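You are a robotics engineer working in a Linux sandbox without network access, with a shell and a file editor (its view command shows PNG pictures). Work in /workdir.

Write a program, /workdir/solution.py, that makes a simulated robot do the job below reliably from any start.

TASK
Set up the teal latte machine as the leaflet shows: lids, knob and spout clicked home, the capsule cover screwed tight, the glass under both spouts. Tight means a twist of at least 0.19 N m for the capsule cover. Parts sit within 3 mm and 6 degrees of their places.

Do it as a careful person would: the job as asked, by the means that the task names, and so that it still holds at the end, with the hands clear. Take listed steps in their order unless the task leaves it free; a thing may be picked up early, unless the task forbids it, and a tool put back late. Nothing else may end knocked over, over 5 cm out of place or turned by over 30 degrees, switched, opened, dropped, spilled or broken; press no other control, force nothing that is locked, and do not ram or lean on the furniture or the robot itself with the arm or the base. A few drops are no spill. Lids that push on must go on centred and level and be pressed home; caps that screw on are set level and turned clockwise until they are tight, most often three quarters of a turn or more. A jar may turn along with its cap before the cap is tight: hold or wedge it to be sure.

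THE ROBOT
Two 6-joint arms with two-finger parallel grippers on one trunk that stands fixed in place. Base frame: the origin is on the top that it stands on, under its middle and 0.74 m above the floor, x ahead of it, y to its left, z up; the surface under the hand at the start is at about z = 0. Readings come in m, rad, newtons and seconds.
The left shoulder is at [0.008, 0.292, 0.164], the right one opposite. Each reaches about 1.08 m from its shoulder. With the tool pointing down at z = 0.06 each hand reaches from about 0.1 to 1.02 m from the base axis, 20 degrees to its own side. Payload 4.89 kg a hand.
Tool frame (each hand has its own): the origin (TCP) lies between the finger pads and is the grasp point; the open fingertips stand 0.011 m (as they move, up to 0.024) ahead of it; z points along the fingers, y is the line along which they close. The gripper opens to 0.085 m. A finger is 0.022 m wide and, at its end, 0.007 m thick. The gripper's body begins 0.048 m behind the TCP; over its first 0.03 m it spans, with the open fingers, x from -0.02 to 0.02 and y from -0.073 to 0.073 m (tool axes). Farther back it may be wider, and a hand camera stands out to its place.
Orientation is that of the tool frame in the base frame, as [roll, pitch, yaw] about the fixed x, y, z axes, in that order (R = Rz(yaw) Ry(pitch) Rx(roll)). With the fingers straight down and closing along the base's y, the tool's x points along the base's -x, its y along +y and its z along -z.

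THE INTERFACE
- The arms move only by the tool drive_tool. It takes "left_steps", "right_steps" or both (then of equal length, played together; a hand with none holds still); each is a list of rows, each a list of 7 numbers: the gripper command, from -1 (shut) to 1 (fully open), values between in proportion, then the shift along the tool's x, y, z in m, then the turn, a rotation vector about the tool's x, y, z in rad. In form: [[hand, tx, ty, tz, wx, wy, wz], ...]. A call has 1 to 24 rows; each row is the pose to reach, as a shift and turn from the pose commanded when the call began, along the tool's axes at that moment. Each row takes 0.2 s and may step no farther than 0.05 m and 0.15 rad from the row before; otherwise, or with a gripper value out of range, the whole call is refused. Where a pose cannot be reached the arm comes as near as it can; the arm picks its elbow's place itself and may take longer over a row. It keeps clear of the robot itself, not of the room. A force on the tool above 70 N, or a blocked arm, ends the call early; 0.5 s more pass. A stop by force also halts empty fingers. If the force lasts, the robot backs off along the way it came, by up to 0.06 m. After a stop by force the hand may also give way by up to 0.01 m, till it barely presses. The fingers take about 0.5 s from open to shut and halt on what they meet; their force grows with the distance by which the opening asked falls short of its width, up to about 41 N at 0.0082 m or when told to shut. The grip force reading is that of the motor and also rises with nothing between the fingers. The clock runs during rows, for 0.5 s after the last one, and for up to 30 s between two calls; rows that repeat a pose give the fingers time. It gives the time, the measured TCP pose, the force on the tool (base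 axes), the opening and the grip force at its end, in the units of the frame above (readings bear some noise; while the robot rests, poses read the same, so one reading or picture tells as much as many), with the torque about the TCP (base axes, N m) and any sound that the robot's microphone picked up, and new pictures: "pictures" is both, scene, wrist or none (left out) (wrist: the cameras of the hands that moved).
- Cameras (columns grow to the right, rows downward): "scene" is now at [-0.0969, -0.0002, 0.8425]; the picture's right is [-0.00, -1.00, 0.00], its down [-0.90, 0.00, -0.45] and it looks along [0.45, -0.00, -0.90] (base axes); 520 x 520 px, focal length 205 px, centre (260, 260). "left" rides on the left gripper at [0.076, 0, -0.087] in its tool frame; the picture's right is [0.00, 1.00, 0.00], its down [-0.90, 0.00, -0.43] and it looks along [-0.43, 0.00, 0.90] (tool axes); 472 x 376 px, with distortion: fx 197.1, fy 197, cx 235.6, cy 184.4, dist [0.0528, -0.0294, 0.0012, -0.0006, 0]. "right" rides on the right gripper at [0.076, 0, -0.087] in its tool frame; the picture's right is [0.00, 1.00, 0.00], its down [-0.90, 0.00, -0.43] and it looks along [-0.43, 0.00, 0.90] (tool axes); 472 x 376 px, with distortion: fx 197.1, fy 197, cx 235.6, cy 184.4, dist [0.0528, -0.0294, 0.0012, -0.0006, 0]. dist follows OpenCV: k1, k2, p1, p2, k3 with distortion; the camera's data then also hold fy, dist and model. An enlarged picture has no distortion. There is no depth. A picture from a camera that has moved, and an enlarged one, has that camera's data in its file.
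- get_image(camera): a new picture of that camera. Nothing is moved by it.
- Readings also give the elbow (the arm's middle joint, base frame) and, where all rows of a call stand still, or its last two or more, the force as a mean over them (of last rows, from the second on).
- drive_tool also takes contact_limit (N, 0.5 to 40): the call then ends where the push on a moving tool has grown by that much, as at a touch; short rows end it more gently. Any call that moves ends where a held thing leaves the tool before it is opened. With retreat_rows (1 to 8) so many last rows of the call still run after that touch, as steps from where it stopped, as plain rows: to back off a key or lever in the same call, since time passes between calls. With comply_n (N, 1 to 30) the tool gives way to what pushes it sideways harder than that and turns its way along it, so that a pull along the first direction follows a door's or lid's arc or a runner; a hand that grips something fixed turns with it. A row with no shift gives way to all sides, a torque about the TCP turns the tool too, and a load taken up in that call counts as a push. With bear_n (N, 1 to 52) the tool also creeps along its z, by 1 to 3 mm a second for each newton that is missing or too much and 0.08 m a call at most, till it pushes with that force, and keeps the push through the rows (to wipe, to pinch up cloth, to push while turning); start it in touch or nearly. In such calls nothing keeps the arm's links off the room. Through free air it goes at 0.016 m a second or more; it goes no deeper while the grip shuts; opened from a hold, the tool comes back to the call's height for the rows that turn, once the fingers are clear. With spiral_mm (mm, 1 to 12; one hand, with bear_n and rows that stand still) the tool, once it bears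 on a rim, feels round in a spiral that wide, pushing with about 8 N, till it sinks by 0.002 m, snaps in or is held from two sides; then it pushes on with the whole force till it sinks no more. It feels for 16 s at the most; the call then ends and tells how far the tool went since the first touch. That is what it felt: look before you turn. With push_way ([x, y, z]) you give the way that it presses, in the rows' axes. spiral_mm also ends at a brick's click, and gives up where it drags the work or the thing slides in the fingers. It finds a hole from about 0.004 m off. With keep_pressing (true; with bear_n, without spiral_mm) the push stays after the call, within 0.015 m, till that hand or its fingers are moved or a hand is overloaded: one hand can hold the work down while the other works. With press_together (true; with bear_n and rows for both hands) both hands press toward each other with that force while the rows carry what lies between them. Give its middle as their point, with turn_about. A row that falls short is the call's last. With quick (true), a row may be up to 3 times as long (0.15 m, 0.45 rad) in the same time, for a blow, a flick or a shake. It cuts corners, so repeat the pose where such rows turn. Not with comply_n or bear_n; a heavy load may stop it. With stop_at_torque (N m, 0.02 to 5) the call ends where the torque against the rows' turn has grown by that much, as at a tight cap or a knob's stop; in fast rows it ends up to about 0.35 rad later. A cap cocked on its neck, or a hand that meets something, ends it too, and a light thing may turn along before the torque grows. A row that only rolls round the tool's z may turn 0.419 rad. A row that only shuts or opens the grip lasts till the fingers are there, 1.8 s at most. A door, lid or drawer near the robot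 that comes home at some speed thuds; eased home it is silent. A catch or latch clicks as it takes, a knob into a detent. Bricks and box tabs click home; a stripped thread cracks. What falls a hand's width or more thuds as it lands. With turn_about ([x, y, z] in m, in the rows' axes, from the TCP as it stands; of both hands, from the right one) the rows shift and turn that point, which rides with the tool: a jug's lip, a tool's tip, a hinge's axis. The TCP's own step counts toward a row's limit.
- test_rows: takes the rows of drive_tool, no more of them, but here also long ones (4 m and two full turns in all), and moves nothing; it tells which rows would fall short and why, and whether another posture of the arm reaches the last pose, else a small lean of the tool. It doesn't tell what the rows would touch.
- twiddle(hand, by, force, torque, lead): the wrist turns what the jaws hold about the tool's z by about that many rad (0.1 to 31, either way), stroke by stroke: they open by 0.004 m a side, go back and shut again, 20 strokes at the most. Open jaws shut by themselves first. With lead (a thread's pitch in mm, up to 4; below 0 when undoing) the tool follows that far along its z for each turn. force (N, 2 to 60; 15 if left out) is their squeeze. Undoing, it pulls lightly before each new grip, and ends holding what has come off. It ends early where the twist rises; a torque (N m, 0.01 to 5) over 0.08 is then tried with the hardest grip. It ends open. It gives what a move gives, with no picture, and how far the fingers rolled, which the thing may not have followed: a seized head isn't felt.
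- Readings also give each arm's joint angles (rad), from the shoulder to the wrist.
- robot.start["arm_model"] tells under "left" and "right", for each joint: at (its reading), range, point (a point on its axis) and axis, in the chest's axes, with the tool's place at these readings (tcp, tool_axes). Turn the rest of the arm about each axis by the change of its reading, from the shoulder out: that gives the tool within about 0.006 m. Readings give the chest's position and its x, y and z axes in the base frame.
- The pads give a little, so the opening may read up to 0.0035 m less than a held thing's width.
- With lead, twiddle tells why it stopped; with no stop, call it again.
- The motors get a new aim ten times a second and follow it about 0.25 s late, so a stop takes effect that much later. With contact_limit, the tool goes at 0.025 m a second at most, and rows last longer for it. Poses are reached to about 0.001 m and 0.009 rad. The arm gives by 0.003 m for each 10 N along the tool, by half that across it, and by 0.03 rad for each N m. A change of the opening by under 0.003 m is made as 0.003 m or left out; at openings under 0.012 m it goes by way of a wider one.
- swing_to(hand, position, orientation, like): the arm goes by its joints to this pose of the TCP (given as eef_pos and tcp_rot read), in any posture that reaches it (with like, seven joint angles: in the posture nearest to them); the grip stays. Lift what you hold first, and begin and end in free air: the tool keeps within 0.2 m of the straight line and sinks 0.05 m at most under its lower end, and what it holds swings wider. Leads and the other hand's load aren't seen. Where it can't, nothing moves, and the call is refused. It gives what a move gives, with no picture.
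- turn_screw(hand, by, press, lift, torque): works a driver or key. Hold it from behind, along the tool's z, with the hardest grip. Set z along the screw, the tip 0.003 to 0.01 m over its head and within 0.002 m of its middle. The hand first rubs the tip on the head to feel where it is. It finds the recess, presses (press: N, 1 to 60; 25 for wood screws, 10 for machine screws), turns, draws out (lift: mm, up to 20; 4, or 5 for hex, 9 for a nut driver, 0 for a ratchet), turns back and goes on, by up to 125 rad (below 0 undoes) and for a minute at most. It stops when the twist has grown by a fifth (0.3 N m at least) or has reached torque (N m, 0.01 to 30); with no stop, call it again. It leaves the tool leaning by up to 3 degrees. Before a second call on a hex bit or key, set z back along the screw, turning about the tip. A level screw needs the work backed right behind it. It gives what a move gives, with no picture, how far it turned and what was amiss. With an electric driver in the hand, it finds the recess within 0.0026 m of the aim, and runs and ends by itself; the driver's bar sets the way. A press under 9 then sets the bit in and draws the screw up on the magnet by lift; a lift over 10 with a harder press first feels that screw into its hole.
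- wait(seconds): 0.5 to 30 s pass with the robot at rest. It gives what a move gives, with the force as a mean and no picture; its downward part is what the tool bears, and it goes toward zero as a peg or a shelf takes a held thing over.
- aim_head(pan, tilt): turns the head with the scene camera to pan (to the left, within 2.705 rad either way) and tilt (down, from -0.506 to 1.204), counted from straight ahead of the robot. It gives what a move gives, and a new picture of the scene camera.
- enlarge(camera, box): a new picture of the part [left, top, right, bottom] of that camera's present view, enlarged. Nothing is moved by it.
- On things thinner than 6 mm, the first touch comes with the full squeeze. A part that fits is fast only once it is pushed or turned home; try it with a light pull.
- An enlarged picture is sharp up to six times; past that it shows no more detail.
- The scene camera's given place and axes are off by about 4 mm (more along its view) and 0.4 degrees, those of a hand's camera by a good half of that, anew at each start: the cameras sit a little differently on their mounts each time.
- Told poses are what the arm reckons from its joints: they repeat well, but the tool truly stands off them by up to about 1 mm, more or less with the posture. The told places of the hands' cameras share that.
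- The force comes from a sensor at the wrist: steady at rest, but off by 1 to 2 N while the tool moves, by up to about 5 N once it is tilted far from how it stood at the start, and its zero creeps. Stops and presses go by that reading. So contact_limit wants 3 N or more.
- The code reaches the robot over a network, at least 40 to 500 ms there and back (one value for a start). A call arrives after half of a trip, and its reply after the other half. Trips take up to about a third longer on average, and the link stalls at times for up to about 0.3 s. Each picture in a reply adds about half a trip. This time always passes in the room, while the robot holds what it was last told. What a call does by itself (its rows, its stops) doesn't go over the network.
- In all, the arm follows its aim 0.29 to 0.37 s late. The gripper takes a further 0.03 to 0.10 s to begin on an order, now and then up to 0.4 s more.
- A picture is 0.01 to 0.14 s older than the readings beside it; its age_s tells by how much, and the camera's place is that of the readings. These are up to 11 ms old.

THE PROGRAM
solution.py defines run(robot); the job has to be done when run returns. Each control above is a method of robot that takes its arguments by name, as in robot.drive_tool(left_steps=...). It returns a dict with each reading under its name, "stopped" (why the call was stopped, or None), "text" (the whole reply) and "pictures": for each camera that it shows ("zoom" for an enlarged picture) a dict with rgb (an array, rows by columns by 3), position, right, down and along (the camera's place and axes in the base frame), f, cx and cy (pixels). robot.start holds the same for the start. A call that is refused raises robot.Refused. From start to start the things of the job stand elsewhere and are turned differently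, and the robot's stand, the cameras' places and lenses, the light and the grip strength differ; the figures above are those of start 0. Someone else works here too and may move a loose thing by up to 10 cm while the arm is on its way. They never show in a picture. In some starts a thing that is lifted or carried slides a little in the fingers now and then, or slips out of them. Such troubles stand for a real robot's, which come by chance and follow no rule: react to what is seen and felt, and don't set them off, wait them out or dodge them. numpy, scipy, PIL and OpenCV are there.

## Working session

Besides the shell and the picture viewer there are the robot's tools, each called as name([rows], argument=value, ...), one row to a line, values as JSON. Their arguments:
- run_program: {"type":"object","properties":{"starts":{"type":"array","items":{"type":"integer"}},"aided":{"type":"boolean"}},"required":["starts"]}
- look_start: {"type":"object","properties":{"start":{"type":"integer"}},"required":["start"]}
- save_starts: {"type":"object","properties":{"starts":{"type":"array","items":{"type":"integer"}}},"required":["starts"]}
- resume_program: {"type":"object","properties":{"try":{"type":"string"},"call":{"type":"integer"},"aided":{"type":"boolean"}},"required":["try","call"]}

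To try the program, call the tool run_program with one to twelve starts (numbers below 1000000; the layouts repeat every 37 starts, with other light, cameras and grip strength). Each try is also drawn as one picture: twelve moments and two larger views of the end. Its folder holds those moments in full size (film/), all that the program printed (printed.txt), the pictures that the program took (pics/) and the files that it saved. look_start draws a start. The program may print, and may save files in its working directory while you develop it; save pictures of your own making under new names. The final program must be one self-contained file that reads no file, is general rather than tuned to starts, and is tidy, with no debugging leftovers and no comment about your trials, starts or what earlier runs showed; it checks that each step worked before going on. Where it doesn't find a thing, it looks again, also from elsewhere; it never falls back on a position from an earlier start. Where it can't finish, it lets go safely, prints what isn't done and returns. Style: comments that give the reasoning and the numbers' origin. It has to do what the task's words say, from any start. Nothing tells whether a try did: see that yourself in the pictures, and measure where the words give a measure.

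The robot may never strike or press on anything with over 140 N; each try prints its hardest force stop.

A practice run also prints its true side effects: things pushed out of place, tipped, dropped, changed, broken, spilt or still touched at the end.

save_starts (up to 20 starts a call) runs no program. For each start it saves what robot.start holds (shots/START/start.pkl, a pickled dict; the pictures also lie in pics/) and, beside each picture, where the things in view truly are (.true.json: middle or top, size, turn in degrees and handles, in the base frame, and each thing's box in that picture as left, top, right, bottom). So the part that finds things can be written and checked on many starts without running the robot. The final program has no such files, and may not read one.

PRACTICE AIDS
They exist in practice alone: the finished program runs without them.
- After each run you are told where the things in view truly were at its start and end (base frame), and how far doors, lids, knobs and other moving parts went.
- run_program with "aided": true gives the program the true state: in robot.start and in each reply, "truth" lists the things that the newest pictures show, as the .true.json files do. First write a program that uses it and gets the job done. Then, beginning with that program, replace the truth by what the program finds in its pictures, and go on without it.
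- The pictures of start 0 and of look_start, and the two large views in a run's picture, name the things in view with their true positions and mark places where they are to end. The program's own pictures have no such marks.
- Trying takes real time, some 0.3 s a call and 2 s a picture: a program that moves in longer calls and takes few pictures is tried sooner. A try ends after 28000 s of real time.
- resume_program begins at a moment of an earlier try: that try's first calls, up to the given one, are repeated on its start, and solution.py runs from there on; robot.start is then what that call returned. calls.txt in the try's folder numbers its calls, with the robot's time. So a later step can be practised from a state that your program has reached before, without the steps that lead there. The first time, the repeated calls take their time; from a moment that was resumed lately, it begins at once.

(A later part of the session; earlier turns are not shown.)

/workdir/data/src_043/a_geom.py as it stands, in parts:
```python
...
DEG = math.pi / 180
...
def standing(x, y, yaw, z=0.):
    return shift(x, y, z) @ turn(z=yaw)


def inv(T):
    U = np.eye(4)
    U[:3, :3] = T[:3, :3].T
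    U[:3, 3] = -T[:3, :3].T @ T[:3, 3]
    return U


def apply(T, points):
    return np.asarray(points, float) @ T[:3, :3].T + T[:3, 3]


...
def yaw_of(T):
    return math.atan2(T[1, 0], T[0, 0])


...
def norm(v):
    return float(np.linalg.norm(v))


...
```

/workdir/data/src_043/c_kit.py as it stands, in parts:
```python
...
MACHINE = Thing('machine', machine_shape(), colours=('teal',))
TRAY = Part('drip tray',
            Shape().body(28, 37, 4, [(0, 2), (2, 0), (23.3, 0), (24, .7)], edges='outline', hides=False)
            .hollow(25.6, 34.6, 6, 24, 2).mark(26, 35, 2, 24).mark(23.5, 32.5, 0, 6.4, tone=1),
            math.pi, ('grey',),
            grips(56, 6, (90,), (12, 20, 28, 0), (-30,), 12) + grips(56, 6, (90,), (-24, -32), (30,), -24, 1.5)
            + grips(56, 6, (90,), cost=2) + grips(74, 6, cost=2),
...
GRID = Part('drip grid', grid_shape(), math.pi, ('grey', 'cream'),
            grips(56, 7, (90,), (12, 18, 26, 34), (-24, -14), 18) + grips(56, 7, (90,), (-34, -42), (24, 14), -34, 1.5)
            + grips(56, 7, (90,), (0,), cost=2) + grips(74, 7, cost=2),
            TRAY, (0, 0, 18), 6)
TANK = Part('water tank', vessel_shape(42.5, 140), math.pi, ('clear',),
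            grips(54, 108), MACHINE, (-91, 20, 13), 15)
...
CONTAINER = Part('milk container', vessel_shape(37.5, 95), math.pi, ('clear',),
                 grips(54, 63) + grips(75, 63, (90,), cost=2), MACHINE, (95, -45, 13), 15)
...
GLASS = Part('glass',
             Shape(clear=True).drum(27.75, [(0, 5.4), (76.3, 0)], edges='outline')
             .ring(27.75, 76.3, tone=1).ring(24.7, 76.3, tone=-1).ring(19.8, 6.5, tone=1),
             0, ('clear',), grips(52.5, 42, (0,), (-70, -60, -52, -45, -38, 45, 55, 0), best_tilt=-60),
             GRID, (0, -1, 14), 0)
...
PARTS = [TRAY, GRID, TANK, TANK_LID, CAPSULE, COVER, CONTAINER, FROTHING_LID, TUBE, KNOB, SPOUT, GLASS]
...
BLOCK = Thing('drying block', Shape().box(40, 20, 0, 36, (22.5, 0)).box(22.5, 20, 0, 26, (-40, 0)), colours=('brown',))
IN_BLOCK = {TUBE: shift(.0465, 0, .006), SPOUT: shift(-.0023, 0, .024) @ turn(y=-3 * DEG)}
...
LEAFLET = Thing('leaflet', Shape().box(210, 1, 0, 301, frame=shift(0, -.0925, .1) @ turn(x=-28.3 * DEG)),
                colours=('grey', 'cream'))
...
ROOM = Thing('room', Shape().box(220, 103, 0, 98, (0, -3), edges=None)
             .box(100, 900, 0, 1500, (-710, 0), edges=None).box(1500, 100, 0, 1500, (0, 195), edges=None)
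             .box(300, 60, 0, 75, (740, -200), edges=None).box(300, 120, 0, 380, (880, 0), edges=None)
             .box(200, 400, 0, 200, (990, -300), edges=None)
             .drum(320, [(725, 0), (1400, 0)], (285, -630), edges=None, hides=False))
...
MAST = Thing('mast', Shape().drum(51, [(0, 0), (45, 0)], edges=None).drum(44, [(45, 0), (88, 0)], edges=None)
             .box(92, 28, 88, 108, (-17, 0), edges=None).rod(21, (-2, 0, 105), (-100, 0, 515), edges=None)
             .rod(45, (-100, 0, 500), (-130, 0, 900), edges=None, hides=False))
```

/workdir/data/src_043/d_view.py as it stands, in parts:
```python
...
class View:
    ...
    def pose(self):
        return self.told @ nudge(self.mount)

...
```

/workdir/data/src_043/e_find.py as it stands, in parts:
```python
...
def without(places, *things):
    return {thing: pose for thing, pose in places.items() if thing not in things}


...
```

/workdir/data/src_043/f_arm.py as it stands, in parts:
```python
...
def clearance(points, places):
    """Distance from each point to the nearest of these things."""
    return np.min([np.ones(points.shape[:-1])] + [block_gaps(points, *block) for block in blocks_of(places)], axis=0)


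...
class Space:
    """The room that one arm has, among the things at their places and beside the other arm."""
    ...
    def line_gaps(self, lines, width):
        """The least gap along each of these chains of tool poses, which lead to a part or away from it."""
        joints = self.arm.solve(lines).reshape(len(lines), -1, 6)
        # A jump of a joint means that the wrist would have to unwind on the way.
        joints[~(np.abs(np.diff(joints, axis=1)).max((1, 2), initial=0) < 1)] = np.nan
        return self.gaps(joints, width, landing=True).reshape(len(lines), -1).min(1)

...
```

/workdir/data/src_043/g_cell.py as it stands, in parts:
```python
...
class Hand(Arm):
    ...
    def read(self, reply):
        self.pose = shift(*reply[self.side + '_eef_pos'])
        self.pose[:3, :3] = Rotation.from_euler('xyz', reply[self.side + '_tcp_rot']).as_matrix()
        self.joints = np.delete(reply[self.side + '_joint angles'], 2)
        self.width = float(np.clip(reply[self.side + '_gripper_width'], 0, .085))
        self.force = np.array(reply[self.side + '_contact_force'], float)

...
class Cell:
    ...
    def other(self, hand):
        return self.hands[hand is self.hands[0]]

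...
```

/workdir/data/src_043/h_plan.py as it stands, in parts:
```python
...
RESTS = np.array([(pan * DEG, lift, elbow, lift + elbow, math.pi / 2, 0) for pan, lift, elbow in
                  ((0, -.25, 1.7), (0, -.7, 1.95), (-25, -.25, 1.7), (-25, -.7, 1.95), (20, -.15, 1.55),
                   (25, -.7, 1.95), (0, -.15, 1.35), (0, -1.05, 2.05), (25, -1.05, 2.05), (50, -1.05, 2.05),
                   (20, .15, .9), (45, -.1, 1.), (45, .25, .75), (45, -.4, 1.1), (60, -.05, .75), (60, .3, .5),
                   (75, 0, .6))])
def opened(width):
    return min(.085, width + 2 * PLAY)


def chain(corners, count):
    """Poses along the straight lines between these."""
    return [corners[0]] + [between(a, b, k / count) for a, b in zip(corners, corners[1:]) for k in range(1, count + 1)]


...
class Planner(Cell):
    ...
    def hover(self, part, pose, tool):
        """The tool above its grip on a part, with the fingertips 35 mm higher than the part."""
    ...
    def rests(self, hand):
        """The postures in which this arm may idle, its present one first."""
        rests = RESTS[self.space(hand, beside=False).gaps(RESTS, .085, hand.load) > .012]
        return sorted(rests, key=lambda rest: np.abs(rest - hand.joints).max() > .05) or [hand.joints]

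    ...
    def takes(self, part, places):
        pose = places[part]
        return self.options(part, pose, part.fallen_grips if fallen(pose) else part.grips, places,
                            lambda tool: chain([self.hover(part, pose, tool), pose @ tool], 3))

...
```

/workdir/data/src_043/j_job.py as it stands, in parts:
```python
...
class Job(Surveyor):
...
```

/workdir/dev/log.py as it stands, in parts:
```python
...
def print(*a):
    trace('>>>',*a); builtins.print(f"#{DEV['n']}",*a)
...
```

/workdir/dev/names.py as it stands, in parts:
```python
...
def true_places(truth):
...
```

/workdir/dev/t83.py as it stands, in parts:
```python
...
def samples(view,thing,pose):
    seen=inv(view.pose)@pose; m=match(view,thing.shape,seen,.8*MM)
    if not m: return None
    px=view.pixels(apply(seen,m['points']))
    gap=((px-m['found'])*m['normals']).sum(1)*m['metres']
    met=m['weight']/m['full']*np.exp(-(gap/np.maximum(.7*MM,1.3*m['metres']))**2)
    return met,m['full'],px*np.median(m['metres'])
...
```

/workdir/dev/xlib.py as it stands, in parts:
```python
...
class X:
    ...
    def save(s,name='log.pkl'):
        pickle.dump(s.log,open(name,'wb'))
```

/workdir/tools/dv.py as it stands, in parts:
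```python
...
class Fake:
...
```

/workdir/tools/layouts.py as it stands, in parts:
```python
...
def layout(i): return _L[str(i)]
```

```bash
cd /workdir && cat src/i_look.py
```

```text
# -------------------------------------------------------------- surveying

# A square of the bench, to be searched in one picture, and the places of such squares.
PATCH = Thing('patch', Shape().mark(110, 110, 0, 10).mark(55, 55, 0, 10))
PATCHES = [shift(x, y) for x in (.1, .3, .5) for y in (-.42, -.22, -.02, .18, .36, .54)]
# From this merit on, a guess is worth a close look.
HUNCH = .33


class Surveyor(Planner):
    """Finds the things: the scene camera gives hunches, which a hand's camera confirms."""

    def __init__(self, robot):
        super().__init__(robot)
        self.ready = False
        self.unfound = set()
        # Where a fallen part has been looked for from several sides.
        self.dug = []

    def idle(self, hand, rests):
        """Bring an arm into one of these rests; if need be, the other arm makes way first."""
        other = self.other(hand)
        for aside in [other.joints, *self.rests(other)[:5]]:
            if self.gets_to(other, [aside]) and self.gets_to(hand, rests):
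                return
        raise Trouble(f'no free way for the {hand.side} hand')

    def retire(self, *hands):
        for hand in hands:
            self.idle(hand, self.rests(hand)[:6])

    # --- looking

    def middle_view(self):
        """The scene camera's view of the middle of the bench, up to the leaflet's height."""
        return self.look(None, [(x, y, z) for x, z in ((.2, 0), (.72, .38)) for y in (-.3, .32)], 0)

    def tiles(self):
        """The scene camera's view of the whole bench, in six pictures that overlap."""
        return [self.look(None, [(x + a, y + b, 0) for a in (-.17, .17) for b in (-.19, .19)], 0)
                for x in (.15, .45) for y in (-.34, .02, .38)]

    def glance(self, thing, pose, hands, margin):
        """A picture of a thing by the first of these cameras that has it in sight as it stands; or None."""
        for hand in hands:
            view = self.outlook(hand)
            sight = view.pose[:3, 3] - pose[:3, 3]
            # At six times, a hand's camera has 1.8 pixels to the millimetre at 0.65 m.
            near = hand is None or norm(sight) < min(.65, 1.5 * sight[2])
            if near and visible(view, thing.shape, pose) > (.6 if thing in (MACHINE, LEAFLET) else .9):
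                return self.look(hand, apply(pose, thing.shape.hull), margin)
        return None

    def eye_at(self, hand, point, distance, heading, slant):
        """The tool pose from which the hand's camera looks at this point, this far off the vertical.

        The point is put 15 degrees above the picture's middle, where the fingers don't hide it.
        """
        sight = unit(hand.camera.on_carrier[:3, :3] @ (0, -math.tan(15 * DEG), 1))
        tool = turn(z=heading) @ turn(y=math.pi - slant + math.asin(-sight[0]))
        return shift(*point) @ tool @ shift(*-(hand.camera.on_carrier[:3, 3] + distance * sight))

    def go_and_see(self, hand, thing, pose, margin, headings=np.arange(8) * 45 * DEG, distance=.38):
        """A picture of a thing from the place that shows most of it for the least way; or None."""
        self.retire(self.other(hand))
        points = apply(pose, thing.shape.hull)
        # Seen from 24 degrees off the vertical, both the top and the sides of a thing show well.
        slants, headings = np.transpose(list(itertools.product(np.array([24, 12, 36]) * DEG, headings)))
        joints = hand.solve([self.eye_at(hand, (points.min(0) + points.max(0)) / 2, distance, heading, slant)
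                             for slant, heading in zip(slants, headings)])
        free = self.space(hand).gaps(joints, hand.width, hand.load) > .025
        ways = np.abs(joints - hand.joints) @ (1, 1, 1, .5, .5, .3) + 4 * np.abs(slants - 24 * DEG)
        merits = {k: visible(self.outlook(hand, joints[k]), thing.shape, pose) - .02 * ways[k]
                  for k in np.flatnonzero(free)}
        best = [joints[k] for k in sorted(merits, key=merits.get, reverse=True)[:3] if merits[k] > .2]
        return self.look(hand, points, margin) if self.gets_to(hand, best) else None

    def handiest(self, pose):
        """The hands, a free and near one first."""
        return sorted(self.hands, key=lambda hand: (bool(hand.load), norm(hand.foot - pose[:3, 3])))

    def look_round(self, hand, thing, pose, margin):
        """Pictures of a thing from three sides, the machine's front among them, as far as the hand gets there."""
        headings = yaw_of(self.places[MACHINE]) + (90 - hand.mirror[1] * np.array([0, -80, 80])) * DEG
        return list(filter(None, (self.go_and_see(hand, thing, pose, margin, heading + np.array([0, -.3, .3]), .33)
                                  for heading in headings)))

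    def close_look(self, thing, pose, margin, closer=False):
        """A picture of a thing by a hand's camera; or None."""
        hands = self.handiest(pose)
        views = (self.go_and_see(hand, thing, pose, margin, distance=.28 if closer else .38) for hand in hands)
        return not closer and self.glance(thing, pose, hands, margin) or next(filter(None, views), None)

    # --- the cameras' mounts

    def calibrate(self, hand):
        """Find how the hand's camera really sits, from views of the machine from three sides."""
        machine = self.places[MACHINE]
        views = self.look_round(hand, MACHINE, machine, .02)
        if len(views) < 2:
            raise Trouble(f'the {hand.side} hand finds no way round the machine')
        spread = np.r_[(10, 10, .3, .03, .03, 1) * MM_DEG, (3.5, 3.5, 3.5, .25, .25, .25) * MM_DEG]
        # The machine may be 20 mm off and the camera 10 mm, as far as from one edge to the next. Each picture
        # by itself shows the sum of both errors; the camera's share turns with the hand, which tells them apart.
        shares, sums, starts = [], [], [np.zeros(12)]
        for view in views:
            found, _ = seek(view, MACHINE.shape, machine, (GUESSED, spread[:6]), machine, 0)
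            shares.append(np.c_[(inv(view.told) @ machine)[:2, :2], -np.eye(2)])
            sums.append((inv(view.pose) @ found - inv(view.told) @ machine)[:2, 3])
            starts.append(np.r_[(inv(machine) @ found)[:3, 3], np.zeros(9)])
        for some in (views, *itertools.combinations(views, 2)):
            share, total = (np.concatenate([rows[views.index(view)] for view in some]) for rows in (shares, sums))
            starts.append(np.eye(12)[:, [0, 1, 6, 7]] @ np.linalg.lstsq(share, total, rcond=None)[0])
        terms = [(view, MACHINE.shape, lambda x, view=view: inv(view.told @ nudge(x[6:])) @ machine @ nudge(x[:6]))
                 for view in views]
        x, met = max((fit(terms, spread, (7, 5, 3, 2, 1.2, .8, .8), start) for start in starts),
                     key=lambda result: result[1])
        if met < SEEN:
            raise Trouble(f'the {hand.side} camera does not show the machine where it was found')
        hand.camera.mount[:] = x[6:]
        self.places[MACHINE] = machine @ nudge(x[:6])

    def get_bearings(self):
        """Find the machine and the leaflet, and by the machine how the three cameras sit."""
        for thing in (MACHINE, LEAFLET, ROOM):
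            self.places.pop(thing, None)
        views = [self.middle_view()]
        for hand in (*self.hands, None):
            for worth, thing, pose in candidates(self.attitudes([MACHINE, LEAFLET]), views):
                if worth > FOUND and vacant(thing, pose, self.places):
                    self.places.setdefault(thing, pose)
            if MACHINE in self.places and LEAFLET in self.places:
                break
            if hand is None:
                raise Trouble('the machine and its leaflet are not both in sight')
            self.retire(hand)
            views = [self.middle_view(), self.look(hand, [(.2, -.5, 0), (.2, .5, 0), (.7, 0, .4)], 0)]
        self.places[ROOM] = self.places[LEAFLET] = find_leaflet(views[0], self.places[LEAFLET])
        # The hunches keep the shoulders off the tall things while the hands go round the machine.
        self.hunches = []
        self.suspect(self.tiles())
        guessed = self.places[MACHINE]
        for hand in self.hands:
            self.calibrate(hand)
        self.retire(*self.hands)
        view, machine = self.middle_view(), self.places[MACHINE]
        # The scene camera's error shifts all things about alike.
        error = shift(*machine[:3, 3] - guessed[:3, 3])
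        self.hunches = [(thing, error @ pose) for thing, pose in self.hunches]
        start = np.r_[(inv(view.told) @ error @ view.pose)[:3, 3], view.mount[3:]]
        terms = [(view, MACHINE.shape, lambda x: inv(view.told @ nudge(x)) @ machine)]
        # The base has edges only 4 mm apart, so the fit is also begun a little to each side.
        spread = (4, 4, 6, .4, .4, .4) * MM_DEG
        mount, met = max((fit(terms, spread, (5, 5, 3, 2, 1.2, 1), start + side * step)
                          for step in np.diag(spread)[:3] for side in (-1, 0, 1)), key=lambda result: result[1])
        if met < SEEN:
            raise Trouble('the scene camera does not show the machine where the hands saw it')
        self.scene.mount[:] = mount
        # The room goes by the first picture, now with the camera's true pose: the leaflet may have been moved since.
        self.places[ROOM] = self.places[LEAFLET] = find_leaflet(views[0], error @ self.places[LEAFLET])
        self.ready = True

    # --- keeping track

    def suspect(self, views):
        self.hunches += [(thing, pose) for worth, thing, pose in candidates(self.attitudes(self.missing()), views)
                         if worth > HUNCH]

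    def review(self):
        """Someone else works here too: see that what stands loose, and is in sight, has stayed where it was."""
        for thing, pose in without(self.places, BENCH, MAST, LEAFLET, ROOM).items():
            view = on_bench(thing, pose) and self.glance(thing, pose, [*self.hands, None], .015)
            if view:
                found, met, _ = judge([view], thing, pose)
                if met < .4 or norm(found[:3, 3] - pose[:3, 3]) > 5 * MM:
                    self.lose(thing, pose)
        if view := self.glance(LEAFLET, self.places[LEAFLET], [None], .1):
            self.places[LEAFLET] = find_leaflet(view, self.places[LEAFLET])

    def follow_hunches(self):
        """Take a close look at each hunch, a closer one where that leaves a doubt, and keep what they show."""
        while hunches := self.open_hunches():
            hunch = thing, pose = hunches[0]
            for closer in (False, True):
                worth, view = 0, self.close_look(*hunch, .04, closer)
                if view:
                    view.places = without(self.with_seated({**self.places, hunch[0]: hunch[1]}), hunch[0])
                    worth, thing, pose = identify(view, self.attitudes(self.missing()), hunch)
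                aside = norm((middle_of(thing, pose) - middle_of(*hunch))[:2, 3]) > .015
                if aside or not HUNCH < worth <= FOUND:
                    break
            self.tried.append(hunch)
            # A part that has fallen next to something and fits none of its attitudes well may be held up by it.
            if thing in self.dropped and worth < .55 and self.dig_out(thing, pose if worth > HUNCH else hunch[1]):
                continue
            # Far from the picture's middle, only a very good fit is taken without a second look.
            if worth > (.7 if aside else self.convincing(thing, pose)):
                self.places[thing] = pose
                self.with_seated(self.places)
            elif aside and worth > HUNCH:
                self.hunches.insert(0, (thing, pose))

    def convincing(self, thing, pose, heaped=False):
        """The merit from which a fit is believed.

        With many attitudes to choose from, a fallen thing fits much else by up to 0.6. So until a whole search has
        failed, more is asked of it where it is heaped, or farther from where it fell than things slide or roll.
        """
        if thing not in self.dropped or self.failures[thing]:
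            return FOUND
        far = norm((pose - self.last_seen[thing])[:2, 3]) > .25
        return .62 if far else .56 if heaped else FOUND

    def dig_out(self, part, pose):
        """Look from several sides for a part that may lean or lie on something here. Tells whether it was found."""
        middle, others = middle_of(part, pose)[:3, 3], self.with_seated(without(self.places, BENCH))
        if (part not in PARTS or MACHINE not in others or clearance(apply(pose, part.shape.hull), others).min() > .03
                or any(norm(middle - spot) < .035 for spot in self.dug)):
            return False
        self.dug.append(middle)
        views = []
        for hand in self.handiest(pose):
            views += self.look_round(hand, part, pose, .06) if len(views) < 2 else []
        for view in views:
            view.places = others
        worth, pose = rummage(views, part, pose) if len(views) > 1 else (0, pose)
        if worth > self.convincing(part, pose, heaped=True):
            self.places[part] = pose
        return part in self.places

    def survey(self, part):
        """Know where everything is. What has been searched for in vain is searched for again when its turn comes."""
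        if not self.ready:
            self.get_bearings()
        self.review()
        self.follow_hunches()
        sought = set(self.missing()) - self.unfound | {MACHINE, part}
        patches = sorted(PATCHES, key=lambda patch: min(norm(patch[:3, 3] - point) for point in self.trail))
        for patch in [None] + patches:
            if not sought & set(self.missing()):
                break
            if patch is None:
                self.retire(*[hand for hand in self.hands if not hand.load])
            self.suspect([self.middle_view(), *self.tiles()] if patch is None
                         else list(filter(None, [self.close_look(PATCH, patch, .03)])))
            self.follow_hunches()
            # What lies on the machine's base doesn't stand out in the pictures of the bench.
            for x, y in itertools.product((-.095, .095), (-.045, .045)) if patch is None else ():
                if part in self.dropped and part in self.missing() and MACHINE in self.places:
                    self.dig_out(part, self.places[MACHINE] @ shift(x, y, .028))
        self.hunches, self.tried, self.dug, self.unfound = [], [], [], set(self.missing())
        for thing in {MACHINE, part} & self.unfound:
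            # Next time it is also looked for lying down.
            self.dropped.add(thing)
            self.failures[thing] += 1
            raise Trouble(f'the {thing.name} is nowhere to be seen')
```

```bash
cd /workdir && cat tools/layouts.py; cat dev/names.py; ls runs | tail -15; cat runs/044*/printed.txt | head -60; ls shots
```

```text
import json
_L=json.load(open('/workdir/data/layouts.json'))
def layout(i): return _L[str(i)]
TRUE_NAMES={'teal latte machine':MACHINE,'small drip tray':TRAY,'drip grid':GRID,'tall water tank':TANK,'water tank lid':TANK_LID,'purple coffee capsule':CAPSULE,'capsule cover':COVER,'short milk container':CONTAINER,'frothing lid':FROTHING_LID,'suction tube':TUBE,'froth knob':KNOB,'milk spout':SPOUT,'latte glass':GLASS,'drying block':BLOCK,'leaflet':LEAFLET}
def true_places(truth):
    out={}
    for t in truth:
        th=TRUE_NAMES.get(t['name'])
        if th is None: continue
        z=0 if th in (LEAFLET,MACHINE,BLOCK) else t['foot_top_z'][0]
        P=standing(*t['centre'][:2],t['yaw']*DEG,z)
        if th is SPOUT: P=standing(*t['centre'][:2],t['yaw']*DEG,t['centre'][2])@turn(y=-t['tilt']*DEG)@shift(.024,0,-.015)
        out[th]=P
    if BLOCK not in out and TUBE in out:
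        out[BLOCK]=out[TUBE]@inv(IN_BLOCK[TUBE]); out[BLOCK][2,3]=0
    if LEAFLET in out: out[ROOM]=out[LEAFLET]
    return out
039_start24
040_start24
041_start24
042_start24
043_start1000
043_start1013
043_start1027
043_start30
043_start31
043_start32
043_start33
043_start34
043_start35
043_start36
044_start31
time: 1053.0
left_eef_pos: [0.4438, 0.2861, 0.3809]
left_tcp_rot: [3.142, 0.001, 3.142]
left_contact_force: [-0.8, -0.2, 0.7]
left_mean force: [-0.73, -0.12, 0.75]
left_moment: [0.02, -0.09, 0.01]
left_gripper_width: 0.0692
left_finger_force: 0.0
left_joint angles: [0.0, -0.251, 0.0, 1.702, 1.452, 1.571, 0.0]
left_elbow: [-0.0463, 0.413, 0.576]
right_eef_pos: [0.1631, 0.2702, 0.0618]
right_tcp_rot: [-3.135, -1.047, -3.131]
right_contact_force: [2.2, 1.8, 1.2]
right_mean force: [2.15, 1.69, 0.71]
right_moment: [-0.1, 0.06, 0.16]
right_gripper_width: 0.0528
right_finger_force: 33.8
right_joint angles: [0.97, 0.888, 0.0, 1.155, 1.255, 0.787, 0.616]
right_elbow: [0.2401, -0.1441, 0.4321]
right joints allow a turn about the tool's z of: [2.443, -3.665]
chest position: [-0.0001, -0.0001, 0.164]
chest axes: [[1.0, 0.0, 0.0], [0.0, 1.0, 0.0], [0.0, 0.0, 1.0]]
head pan, tilt: [-0.164, 1.129]
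[{'centre': [0.146, 0.27, 0.038], 'tilt': 0, 'yaw': -114.0}] [0.1631, 0.2702, 0.0618] 0.0528 33.8 [2.2, 1.8, 1.2] [-0.1, 0.06, 0.16]
[{'centre': [0.146, 0.27, 0.038], 'tilt': 0, 'yaw': -114.0}] None None None None None
[{'centre': [0.145, 0.27, 0.045], 'tilt': 0, 'yaw': -114.0}] [0.1628, 0.2701, 0.0691] 0.0528 34.3 [2.0, 1.5, -1.4] [-0.11, 0.12, 0.16]
[{'centre': [0.145, 0.27, 0.054], 'tilt': 0, 'yaw': -114.0}] [0.1626, 0.2697, 0.0778] 0.0528 33.7 [1.7, 0.9, -1.3] [-0.07, 0.08, 0.09]
[{'centre': [0.145, 0.27, 0.062], 'tilt': 0, 'yaw': -114.0}] [0.1629, 0.2702, 0.0852] 0.0528 34.7 [1.9, 1.8, -1.3] [-0.13, 0.1, 0.2]
[{'centre': [0.15, 0.269, 0.068], 'tilt': 8, 'yaw': -114.0}] [0.164, 0.2696, 0.0911] 0.0528 34.1 [5.6, 2.0, -8.6] [-0.21, -0.15, 0.21]
[{'centre': [0.158, 0.268, 0.078], 'tilt': 24, 'yaw': -113.0}] [0.1648, 0.2693, 0.0996] 0.0532 33.7 [6.5, 0.9, -7.9] [-0.15, -0.09, 0.15]
[{'centre': [0.163, 0.268, 0.089], 'tilt': 39, 'yaw': -111.0}] [0.1637, 0.2692, 0.107] 0.0532 34.6 [6.5, -1.1, -7.0] [-0.21, -0.11, 0.32]
[{'centre': [0.167, 0.268, 0.101], 'tilt': 52, 'yaw': -108.0}] [0.1633, 0.2694, 0.115] 0.0528 34.4 [5.1, 0.7, -9.1] [-0.21, -0.13, 0.14]
0
1
10
11
2
3
4
5
6
7
8
9
```

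save_starts(starts=[24,25,26,27,28,29,30,31,32,33,34,35,36])

```text
shots/24: start.pkl, pics/000_scene.true.json, pics/000_right.true.json, pics/000_left.true.json
shots/25: start.pkl, pics/000_scene.true.json, pics/000_right.true.json, pics/000_left.true.json
shots/26: start.pkl, pics/000_scene.true.json, pics/000_right.true.json, pics/000_left.true.json
shots/27: start.pkl, pics/000_scene.true.json, pics/000_right.true.json, pics/000_left.true.json
shots/28: start.pkl, pics/000_scene.true.json, pics/000_right.true.json, pics/000_left.true.json
shots/29: start.pkl, pics/000_scene.true.json, pics/000_right.true.json, pics/000_left.true.json
shots/30: start.pkl, pics/000_scene.true.json, pics/000_right.true.json, pics/000_left.true.json
shots/31: start.pkl, pics/000_scene.true.json, pics/000_right.true.json, pics/000_left.true.json
shots/32: start.pkl, pics/000_scene.true.json, pics/000_right.true.json, pics/000_left.true.json
shots/33: start.pkl, pics/000_scene.true.json, pics/000_right.true.json, pics/000_left.true.json
shots/34: start.pkl, pics/000_scene.true.json, pics/000_right.true.json, pics/000_left.true.json
shots/35: start.pkl, pics/000_scene.true.json, pics/000_right.true.json, pics/000_left.true.json
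shots/36: start.pkl, pics/000_scene.true.json, pics/000_right.true.json, pics/000_left.true.json
```

```bash
cd /workdir && cat > tools/addlay.py <<'E'
import json,glob
L=json.load(open('/workdir/data/layouts.json'))
print(len(L), L['0'][list(L['0'])[0]] if isinstance(L['0'],dict) else L['0'][0])
for i in range(24,37):
    d={}
    for f in sorted(glob.glob(f'/workdir/shots/{i}/pics/*.true.json')):
        t=json.load(open(f))
        for th in (t if isinstance(t,list) else t.get('things',t)):
            d.setdefault(th['name'],th)
    L[str(i)]=d
    print(i,len(d),[n for n in L['0'] if n not in d])
json.dump(L,open('/workdir/data/layouts.json','w'))
E
cp data/layouts.json data/layouts_old.json; head -c 900 shots/31/pics/000_scene.true.json; python3 tools/addlay.py
```

```text
{"time_s": 0.0, "things": [{"name": "teal latte machine", "centre": [0.359, -0.071, 0.092], "size": [0.286, 0.17, 0.183], "yaw": -90.0, "tilt": 0, "foot_top_z": [0.0, 0.183], "box": [221, 203, 296, 269]}, {"name": "small drip tray", "centre": [0.174, 0.032, 0.012], "size": [0.056, 0.074, 0.024], "yaw": -89.0, "tilt": 0, "foot_top_z": [0.0, 0.024], "box": [230, 280, 247, 302]}, {"name": "drip grid", "centre": [0.081, 0.122, 0.007], "size": [0.056, 0.074, 0.014], "yaw": 176.0, "tilt": 0, "foot_top_z": [0.0, 0.014], "box": [207, 310, 228, 329]}, {"name": "tall water tank", "centre": [0.457, 0.232, 0.07], "size": [0.085, 0.054, 0.14], "yaw": -104.0, "tilt": 0, "foot_top_z": [0.0, 0.14], "box": [160, 211, 195, 243]}, {"name": "short milk container", "centre": [0.372, -0.285, 0.048], "size": [0.075, 0.054, 0.095], "yaw": -100.0, "tilt": 0, "foot_top_z": [0.0, 0.095], "box": [297, 218, 321, 24124 {'name': 'teal latte machine', 'centre': [0.373, -0.061, 0.092], 'size': [0.286, 0.17, 0.183], 'yaw': -94.0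, 'tilt': 0, 'foot_top_z': [0.0, 0.183]}
24 16 ['drying block', 'letter h', 'letter i']
25 16 ['frothing lid', 'drying block', 'letter h', 'letter i']
26 16 ['capsule cover', 'drying block', 'letter i']
27 16 ['letter h', 'letter i', 'letter e']
28 16 ['letter h', 'letter i', 'letter e']
29 16 ['letter h', 'letter i', 'letter e']
30 16 ['drying block', 'letter h', 'letter i']
31 15 ['drying block', 'letter h', 'purple coffee capsule', 'letter i']
32 16 ['letter h', 'letter i', 'letter e']
33 16 ['drying block', 'letter h', 'letter i']
34 15 ['letter d', 'letter h', 'letter i', 'letter e']
35 16 ['drying block', 'letter h', 'letter i']
36 16 ['drying block', 'letter h', 'letter i']
```

```bash
cd /workdir && cat > dev/t100.py <<'E'
__name__='x'
exec(open('/workdir/dev/t2.py').read())
j=Job(Fake(31)); j.places.update(true_places(layout(31).values()))
L,R=j.hands
L.joints=RESTS[0]
poses,links=L.links(L.joints)
print(links[0][:8]*1e3)
for z in (.038,.054,.062,.066,.07):
    rim=np.array([(0.146+.02775*math.cos(a),.27+.02775*math.sin(a),z+.038) for a in np.arange(0,6.28,.1)])
    d=np.linalg.norm(rim[:,None]-links[0][None,:8],axis=2)
    print(z,(d.min(0))*1e3, rim[d[:,:8].min(1).argmin()]*1e3)
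print(j.robot.start['arm_model']['left'])
E
python3 dev/t100.py; ls runs/043_start31/pics | sed -n '1,3p;$p'; grep -n "" runs/043_start31/calls.txt | sed -n '585,605p' | cut -c1-200
```

```text
[[ 60.   420.    34.  ]
 [ 60.   420.   104.  ]
 [ 60.   420.   174.  ]
 [ 60.   350.   164.  ]
 [ 60.   282.   164.  ]
 [ 60.   262.   164.  ]
 [ 44.98 282.   222.83]
 [ 29.96 282.   281.65]]
0.038 [151.11 147.83 175.14 125.66 105.99 105.75 164.42 224.06] [118.3  268.38  76.  ]
0.054 [156.31 145.65 166.72 115.03  93.14  92.86 150.3  209.47] [118.3  268.38  92.  ]
0.062 [159.46 145.21 162.93 110.2   87.1   86.81 143.39 202.26] [118.3  268.38 100.  ]
0.066 [161.15 145.16 161.15 107.92  84.21  83.9  139.98 198.67] [118.3  268.38 104.  ]
0.07 [162.93 145.21 159.46 105.75  81.41  81.09 136.6  195.1 ] [118.3  268.38 108.  ]
{'at': [0.39706, 0.24644, 0.0, 1.29957, 1.54689, 1.56992, 0.39759], 'range': [[-2.96706, 2.96706], [-1.65806, 1.95477], [0.0, 0.0], [0.03491, 2.86234], [-1.15192, 4.76475], [-2.96706, 2.96706], [-3.05433, 3.05433]], 'point': [[0.06, 0.42, 0.0], [0.0066, 0.2927, 0.0], [0.0066, 0.2927, 0.0], [0.1529, 0.3734, 0.4122], [0.5143, 0.2219, 0.4219], [0.4652, 0.1048, 0.4219], [0.5575, 0.066, 0.322]], 'axis': [[0.0, 0.0, -1.0], [0.3867, 0.9222, 0.0], [0.0, 0.0, 0.0], [0.3867, 0.9222, 0.0], [-0.3867, -0.9222, 0.0], [0.9222, -0.3867, 0.0009], [-0.0005, 0.0012, 1.0]], 'slides': [False, False, False, False, False, False, False], 'tcp': [0.5575, 0.0658, 0.1799], 'tool_axes': [[-1.0, -0.0006, -0.0005], [-0.0006, 1.0, -0.0012], [0.0005, -0.0012, -1.0]]}
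000_left.json
000_left.png
000_right.json
899_zoom.png
585:585 1032.8 s enlarge
586:586 1045.1 s drive_tool
587:587 1046.4 s drive_tool
588:588 1046.4 s enlarge
589:589 1048.1 s drive_tool
590:590 1051.2 s drive_tool
591:591 1051.3 s enlarge
592:592 1053.0 s drive_tool
593:593 1055.5 s drive_tool
594:594 1055.6 s enlarge
595:595 1056.1 s enlarge
596:596 1059.8 s drive_tool
597:597 1062.0 s drive_tool
598:598 1062.1 s enlarge
599:599 1066.8 s drive_tool
600:600 1071.4 s drive_tool
601:601 1079.5 s drive_tool
602:602 1079.5 s enlarge
603:603 1080.0 s enlarge
604:604 1082.4 s drive_tool
605:605 1086.6 s drive_tool
```

```bash
cd /workdir && cat runs/043_start33/printed.txt | tail; cat > dev/t101.py <<'E'
__name__='x'
exec(open('/workdir/dev/t2.py').read())
j=Job(Fake(33)); j.places.update(true_places(layout(33).values()))
for t,p in j.places.items(): print(f'{t.name:16s}',p[:3,3]*1e3,round(yaw_of(p)/DEG))
for h in j.hands: h.joints=j.rests(h)[0]
for part in (TRAY,GRID): j.places[part]=j.places[part.host]@part.seat; j.seated.append(part)
part=TANK; pose=j.places[TANK]
print('takes',[(h.side,g.tilt) for h,g in j.takes(TANK,j.places)])
for h in j.hands:
  for g in TANK.grips:
    for sp in TANK.turns:
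        tool=sp@g.tool; line=chain([j.hover(part,pose,tool),pose@tool],3)
        out={}
        for t in [None]+list(without(j.places,TANK)):
            s=Space(h,{t:j.places[t]} if t else {},j.other(h),None)
            v=s.line_gaps([line],opened(g.width))[0]
            if v<.003: out[t.name if t else 'self']=round(v*1e3)
            if v==-1: break
        print(h.side,round(math.asin((pose@tool)[2,0])/-DEG),round(yaw_of(pose@tool)/DEG),out)
E
python3 dev/t101.py
```

```text
Giving up: the water tank could not be fitted.
Not fitted: water tank, tank lid, capsule, capsule cover, milk container, frothing lid, suction tube, froth knob, milk spout, glass.
bench            [0. 0. 0.] 0
mast             [0. 0. 0.] 0
machine          [340. -16.   0.] -90
drip tray        [317. 217.   0.] -19
drip grid        [198.  50.   0.] -12
water tank       [570. 250.   0.] -13
capsule          [124. 157.   0.] 176
milk container   [ 398. -220.    0.] 20
suction tube     [ 201. -202.    6.] -94
glass            [416. 265.   0.] -34
tank lid         [293. 331.   0.] -64
capsule cover    [  54. -118.    0.] 81
frothing lid     [ 178. -291.    0.] -40
froth knob       [ 279. -239.    0.] 82
milk spout       [ 205.27 -154.69   24.28] -94
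leaflet          [578. -19.   0.] -91
drying block     [ 204.24 -155.61    0.  ] -94
room             [578. -19.   0.] -91
takes []
left 0 167 {'leaflet': -9}
left 0 -13 {'self': -1000}
left 15 167 {'leaflet': -5}
left 15 -13 {'self': -1000}
left -15 167 {'leaflet': -7, 'room': -17}
left -15 -13 {'leaflet': -5}
left 30 167 {'leaflet': -2}
left 30 -13 {'self': -1000}
left -30 167 {'leaflet': -14, 'room': -83}
left -30 -13 {'leaflet': -2}
left 45 167 {'leaflet': 0}
left 45 -13 {'self': -1000}
left -45 167 {'leaflet': -5, 'room': -140}
left -45 -13 {'leaflet': 0}
right 0 167 {'leaflet': -38}
right 0 -13 {'leaflet': -38}
right 15 167 {'leaflet': -5}
right 15 -13 {'self': -1000}
right -15 167 {'self': -1000}
right -15 -13 {'leaflet': -5}
right 30 167 {'leaflet': -2}
right 30 -13 {'self': -1000}
right -30 167 {'self': -1000}
right -30 -13 {'leaflet': -2}
right 45 167 {'leaflet': 0}
right 45 -13 {'self': -1000}
right -45 167 {'self': -1000}
right -45 -13 {'leaflet': 0}
```

View /workdir/shots/33/pics/000_scene.png

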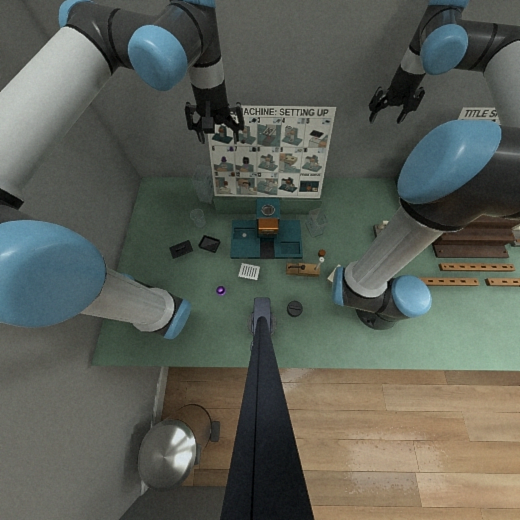

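```bash
cd /workdir && cat > dev/t102.py <<'E'
__name__='x'
exec(open('/workdir/dev/t2.py').read())
import matplotlib; matplotlib.use('Agg'); import matplotlib.pyplot as plt
fig,ax=plt.subplots(2,2,figsize=(16,12)); ax=ax.ravel()
rows={}
for i in range(37):
    P=true_places(layout(i).values())
    if LEAFLET not in P: print('no leaflet',i); continue
    for th,p in P.items():
        if th in (ROOM,): continue
        q=inv(P[LEAFLET])@p
        pts=apply(p,th.shape.samples[:,:3]) if len(th.shape.samples) else p[None,:3,3]
        if th in PARTS and th not in IN_BLOCK or th is BLOCK:
            g=[clearance(pts,{t:P[t]}).min() for t in (MACHINE,ROOM)]+[clearance(pts,{t:P[t] for t in P if t in PARTS and t is not th and not(th is BLOCK and t in IN_BLOCK)}).min()]
            rows.setdefault(th.name,[]).append([*q[:2,3],yaw_of(q),*g,*p[:2,3]])
        c={TANK:'b',CONTAINER:'c',GLASS:'g',MACHINE:'r',LEAFLET:'k',BLOCK:'y'}.get(th,'0.6')
        ax[0].plot(-p[1,3],p[0,3],'o',c=c); ax[1].plot(q[0,3],q[1,3],'o',c=c)
        m=inv(P[MACHINE])@p; ax[2].plot(m[0,3],m[1,3],'o',c=c)
for a in ax: a.set_aspect('equal'); a.grid()
plt.tight_layout(); plt.savefig('pics/dist.png',dpi=70)
for n,r in rows.items():
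    r=np.array(r); print(f'{n:15s}',len(r),'min gaps machine/room/other',np.sort(r[:,3])[:3]*1e3,np.sort(r[:,4])[:3]*1e3,np.sort(r[:,5])[:3]*1e3,'x',r[:,0].min().round(2),r[:,0].max().round(2),'y',r[:,1].min().round(2),r[:,1].max().round(2))
print(np.array(rows['water tank'])[:,:3]*(1e3,1e3,57.3))
E
python3 dev/t102.py; ls dev | wc -l; grep -l "uniform" dev/*.py
```

```text
141
dev/heap.py
dev/jolt.py
dev/mast2.py
dev/slips.py
dev/t1.py
dev/t11.py
dev/t21.py
dev/t23.py
dev/t32.py
dev/t33.py
dev/t50.py
dev/t57.py
dev/t87.py
dev/t88.py
dev/v7.py
dev/v8.py
dev/z1.pyTraceback (most recent call last):
  File "/workdir/dev/t102.py", line 3, in <module>
    import matplotlib; matplotlib.use('Agg'); import matplotlib.pyplot as plt
    ^^^^^^^^^^^^^^^^^
ModuleNotFoundError: No module named 'matplotlib'
```

```bash
cd /workdir && cat > dev/t102.py <<'E'
__name__='x'
exec(open('/workdir/dev/t2.py').read())
im=np.full((1300,1300,3),255,np.uint8)
def dot(k,x,y,c,poly=None):
    f=lambda x,y:(int(650+x*1000),int((600 if k==0 else 880)-y*1000))
    if poly is None: cv2.circle(im,f(x,y),3,c,-1)
    else: cv2.polylines(im,[cv2.convexHull(np.array([f(*p) for p in poly]))],True,c,1)
rows={}
for i in range(37):
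    P=true_places(layout(i).values())
    if LEAFLET not in P: print('no leaflet',i); continue
    for th,p in P.items():
        if th in (ROOM,): continue
        q=inv(P[LEAFLET])@p
        pts=apply(p,th.shape.samples[:,:3]) if len(th.shape.samples) else p[None,:3,3]
        if th in PARTS and th not in IN_BLOCK or th is BLOCK:
            g=[clearance(pts,{t:P[t]}).min() for t in (MACHINE,ROOM)]+[clearance(pts,{t:P[t] for t in P if t in PARTS and t is not th and not(th is BLOCK and t in IN_BLOCK)}).min()]
            rows.setdefault(th.name,[]).append([*q[:2,3],yaw_of(q),*g,*p[:2,3]])
        c={TANK:(0,0,255),CONTAINER:(0,200,200),GLASS:(0,160,0),MACHINE:(255,0,0),LEAFLET:(0,0,0),BLOCK:(200,160,0)}.get(th,(150,150,150))
        dot(0,-p[1,3],p[0,3],c); dot(1,q[0,3],q[1,3],c,apply(q,th.shape.hull)[:,:2] if th in (TANK,LEAFLET) else None)
Image.fromarray(im).save('pics/dist.png')
for n,r in rows.items():
    r=np.array(r); print(f'{n:15s}',len(r),'min gaps machine/room/other',np.sort(r[:,3])[:3]*1e3,np.sort(r[:,4])[:3]*1e3,np.sort(r[:,5])[:3]*1e3,'x',r[:,0].min().round(2),r[:,0].max().round(2),'y',r[:,1].min().round(2),r[:,1].max().round(2))
print(np.array(rows['water tank'])[:,:3]*(1e3,1e3,57.3))
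E
python3 dev/t102.py
```

```text
drip tray       37 min gaps machine/room/other [25.97 31.32 31.62] [19.04 71.9  83.29] [21.61 25.81 26.98] x -0.44 0.01 y -0.55 -0.11
drip grid       37 min gaps machine/room/other [21.92 35.91 39.  ] [ 1.69 27.21 29.32] [18.48 24.28 26.35] x -0.45 0.17 y -0.52 -0.1
water tank      37 min gaps machine/room/other [20.67 23.61 23.89] [ 4.65  6.11 10.82] [21.23 21.59 28.78] x -0.44 0.07 y -0.46 -0.01
milk container  37 min gaps machine/room/other [23.99 28.48 30.  ] [ 2.16 10.21 13.62] [20.58 26.84 37.22] x 0.05 0.4 y -0.54 -0.06
glass           37 min gaps machine/room/other [34.46 47.17 51.1 ] [30.32 30.84 54.81] [28.67 30.74 34.53] x -0.46 0.04 y -0.54 -0.09
tank lid        37 min gaps machine/room/other [37.34 57.31 58.47] [ 1.42 20.98 40.03] [21.24 25.68 28.78] x -0.47 -0.04 y -0.5 -0.05
capsule cover   36 min gaps machine/room/other [29.17 36.01 40.07] [127.06 163.06 165.71] [23.85 31.43 35.54] x -0.33 0.32 y -0.52 -0.25
frothing lid    36 min gaps machine/room/other [43.15 45.29 66.67] [19.27 25.53 25.57] [26.72 29.29 30.07] x 0.06 0.42 y -0.49 -0.07
froth knob      37 min gaps machine/room/other [23.16 30.11 41.  ] [20.39 28.2  33.47] [23.81 29.29 30.9 ] x -0.15 0.4 y -0.49 -0.09
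drying block    37 min gaps machine/room/other [20.53 20.67 21.28] [63.33 95.39 97.57] [21.77 23.54 23.61] x 0.09 0.28 y -0.38 -0.19
capsule         36 min gaps machine/room/other [21.44 24.74 29.99] [21.37 50.71 56.71] [18.13 32.92 34.87] x -0.27 0.37 y -0.54 -0.13
[[-412.   -365.    -52.  ]
 [-441.   -287.   -155.01]
 [-254.   -166.   -103.01]
 [-389.    -79.    116.01]
 [-335.51  -30.86  119.01]
 [-307.   -134.   -168.01]
 [-237.   -224.   -102.01]
 [-311.69 -100.18  -32.  ]
 [-243.65 -206.78   14.  ]
 [-247.   -226.     -3.  ]
 [-276.   -164.    -90.01]
 [-261.   -278.    134.01]
 [-279.16  -64.14   39.  ]
 [-362.   -205.     50.  ]
 [-213.4  -221.58  -84.01]
 [-257.99 -167.1   178.01]
 [-376.    -74.    -53.  ]
 [-217.91 -178.83  167.01]
 [-391.   -195.    165.01]
 [ -74.   -465.    -80.01]
 [-266.   -274.     76.01]
 [-272.   -100.     45.  ]
 [-222.   -183.      1.  ]
 [  66.   -346.      2.  ]
 [  25.54 -431.62 -116.01]
 [-246.   -175.    179.01]
 [-303.    -13.    136.01]
 [-358.   -372.    -90.01]
 [-306.34 -212.38  -11.  ]
 [-269.    -21.      1.  ]
 [-229.   -172.      2.  ]
 [-313.   -116.    -14.  ]
 [-231.   -278.     74.01]
 [-268.82  -12.69   78.01]
 [-361.    -87.   -138.01]
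 [-374.   -218.     12.  ]
 [-120.2  -376.03  -87.01]]
```

View /workdir/pics/dist.png

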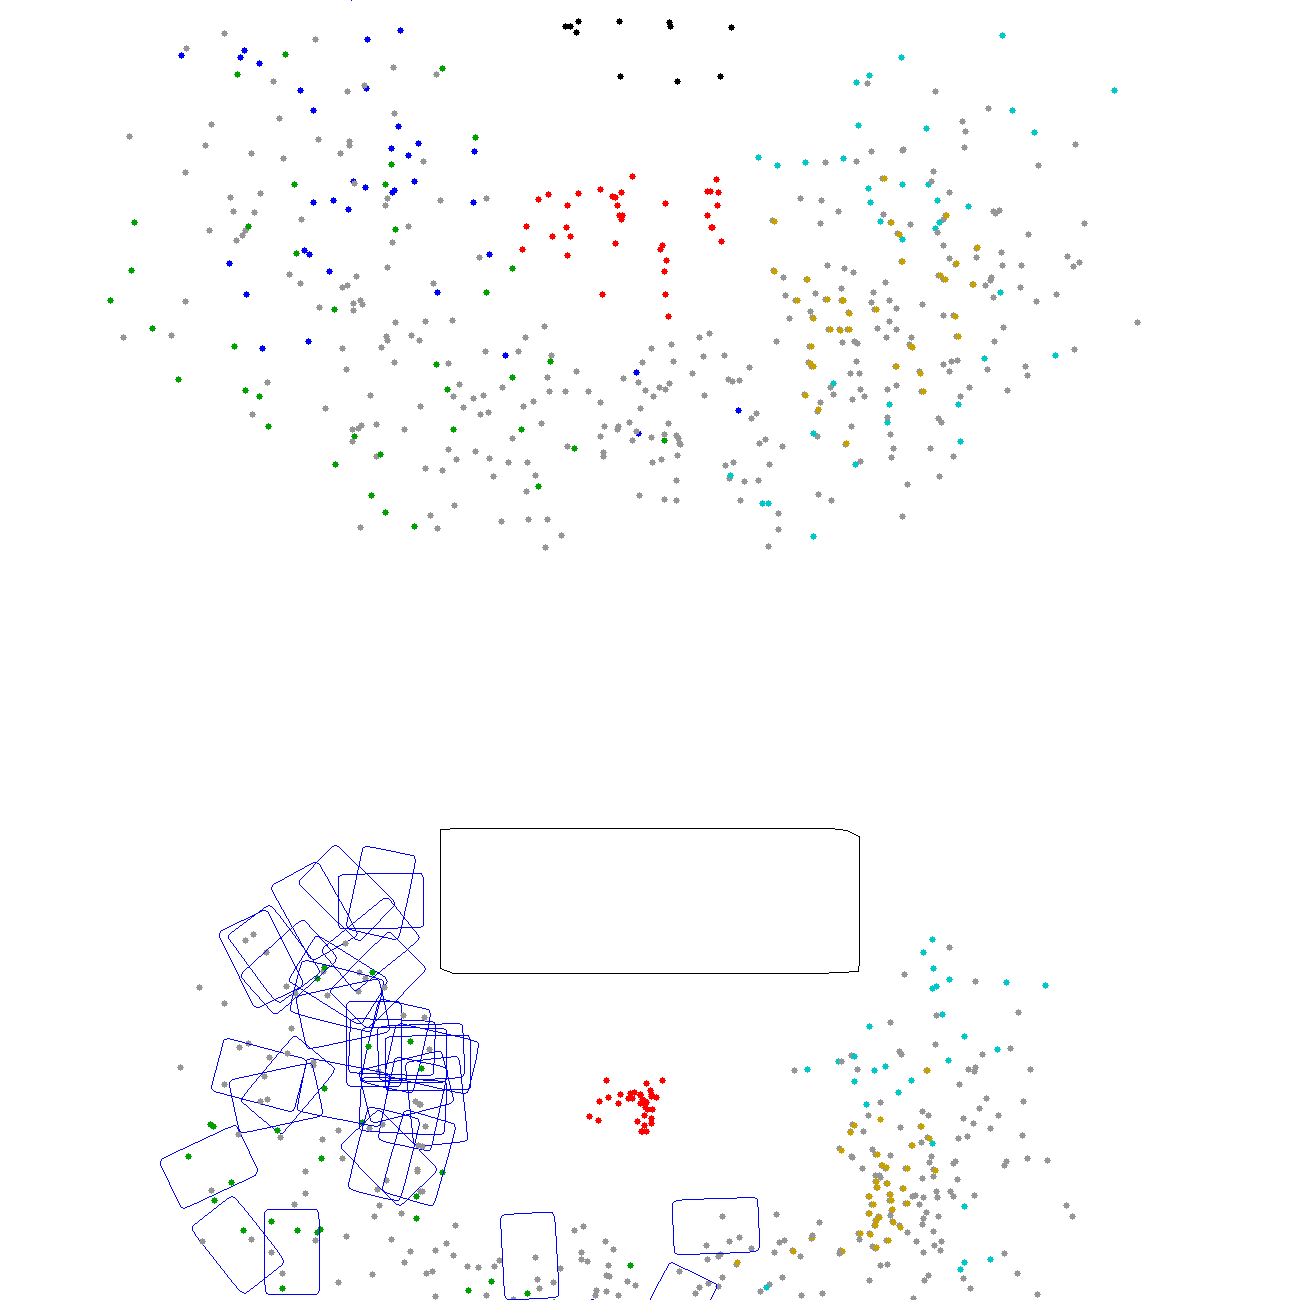

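```bash
cd /workdir && cat > dev/t103.py <<'E'
# coverage of takes on a bare bench
__name__='x'
exec(open('/workdir/dev/t2.py').read())
rng=np.random.default_rng(int(sys.argv[1])); N=int(sys.argv[2]); names=sys.argv[3:]
Ls=[true_places(layout(i).values()) for i in range(37)]
j=Job(Fake(0)); base=dict(j.places)
out={}
for part in PARTS:
    if part in IN_BLOCK or names and part.name.split()[-1] not in names: continue
    rel=np.array([(inv(P[LEAFLET])@P[part])[:2,3] for P in Ls if part in P])
    bad=[];n=0;t0=time.time()
    while n<N:
        P=Ls[rng.integers(37)]
        xy=rel[rng.integers(len(rel))]+rng.normal(0,.04,2)
        pose=P[LEAFLET]@standing(*xy,rng.uniform(-3.14,3.14))
        pl={**base,**{t:P[t] for t in (MACHINE,LEAFLET,ROOM)}}
        pts=apply(pose,part.shape.hull)
        pts2=apply(pose,part.shape.samples[::5,:3])
        if clearance(pts2,{MACHINE:P[MACHINE],MAST:base[MAST]}).min()<.02 or clearance(pts2,{ROOM:P[ROOM],LEAFLET:P[LEAFLET]}).min()<.004: continue
        if min(norm((pose[:3,3]-h.foot)[:2]) for h in j.hands)<.105+part.radius or pose[0,3]<.03 or xy[1]>0: continue
        n+=1
        pl[part]=pose; j.places=pl
        for h in j.hands: h.joints=RESTS[0]
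        if not j.takes(part,pl):
            q=inv(P[LEAFLET])@pose; m=inv(P[MACHINE])@pose
            bad.append((part.name,{t.name:p for t,p in pl.items()}))
            print(f'   {part.name} base {pose[:2,3]*1e3} leaflet {q[:2,3]*1e3} yaw {yaw_of(q)/DEG%180:.0f} machine {m[:2,3]*1e3} gaps m {clearance(pts2,{MACHINE:P[MACHINE]}).min()*1e3:.0f} r {clearance(pts2,{ROOM:P[ROOM]}).min()*1e3:.0f}')
    print(part.name,len(bad),'of',N,f'{time.time()-t0:.0f} s',flush=True); out[part.name]=bad
pickle.dump(out,open(f'data/cover_{sys.argv[1]}.pkl','wb'))
E
export OMP_NUM_THREADS=1; (python3 dev/t103.py 1 400 tank container glass lid > /tmp/a.txt &  python3 dev/t103.py 2 400 tray grid capsule cover knob > /tmp/b.txt; wait); cat /tmp/a.txt /tmp/b.txt
```

```text
water tank 0 of 400 18 s
tank lid 0 of 400 32 s
milk container 0 of 400 36 s
frothing lid 0 of 400 50 s
glass 0 of 400 55 s
   drip tray base [170.71 524.32] leaflet [-459.38 -400.33] yaw 54 machine [-411.8  -222.56] gaps m 261 r 106
drip tray 1 of 400 48 s
drip grid 0 of 400 50 s
capsule 0 of 400 82 s
capsule cover 0 of 400 22 s
froth knob 0 of 400 52 s
```

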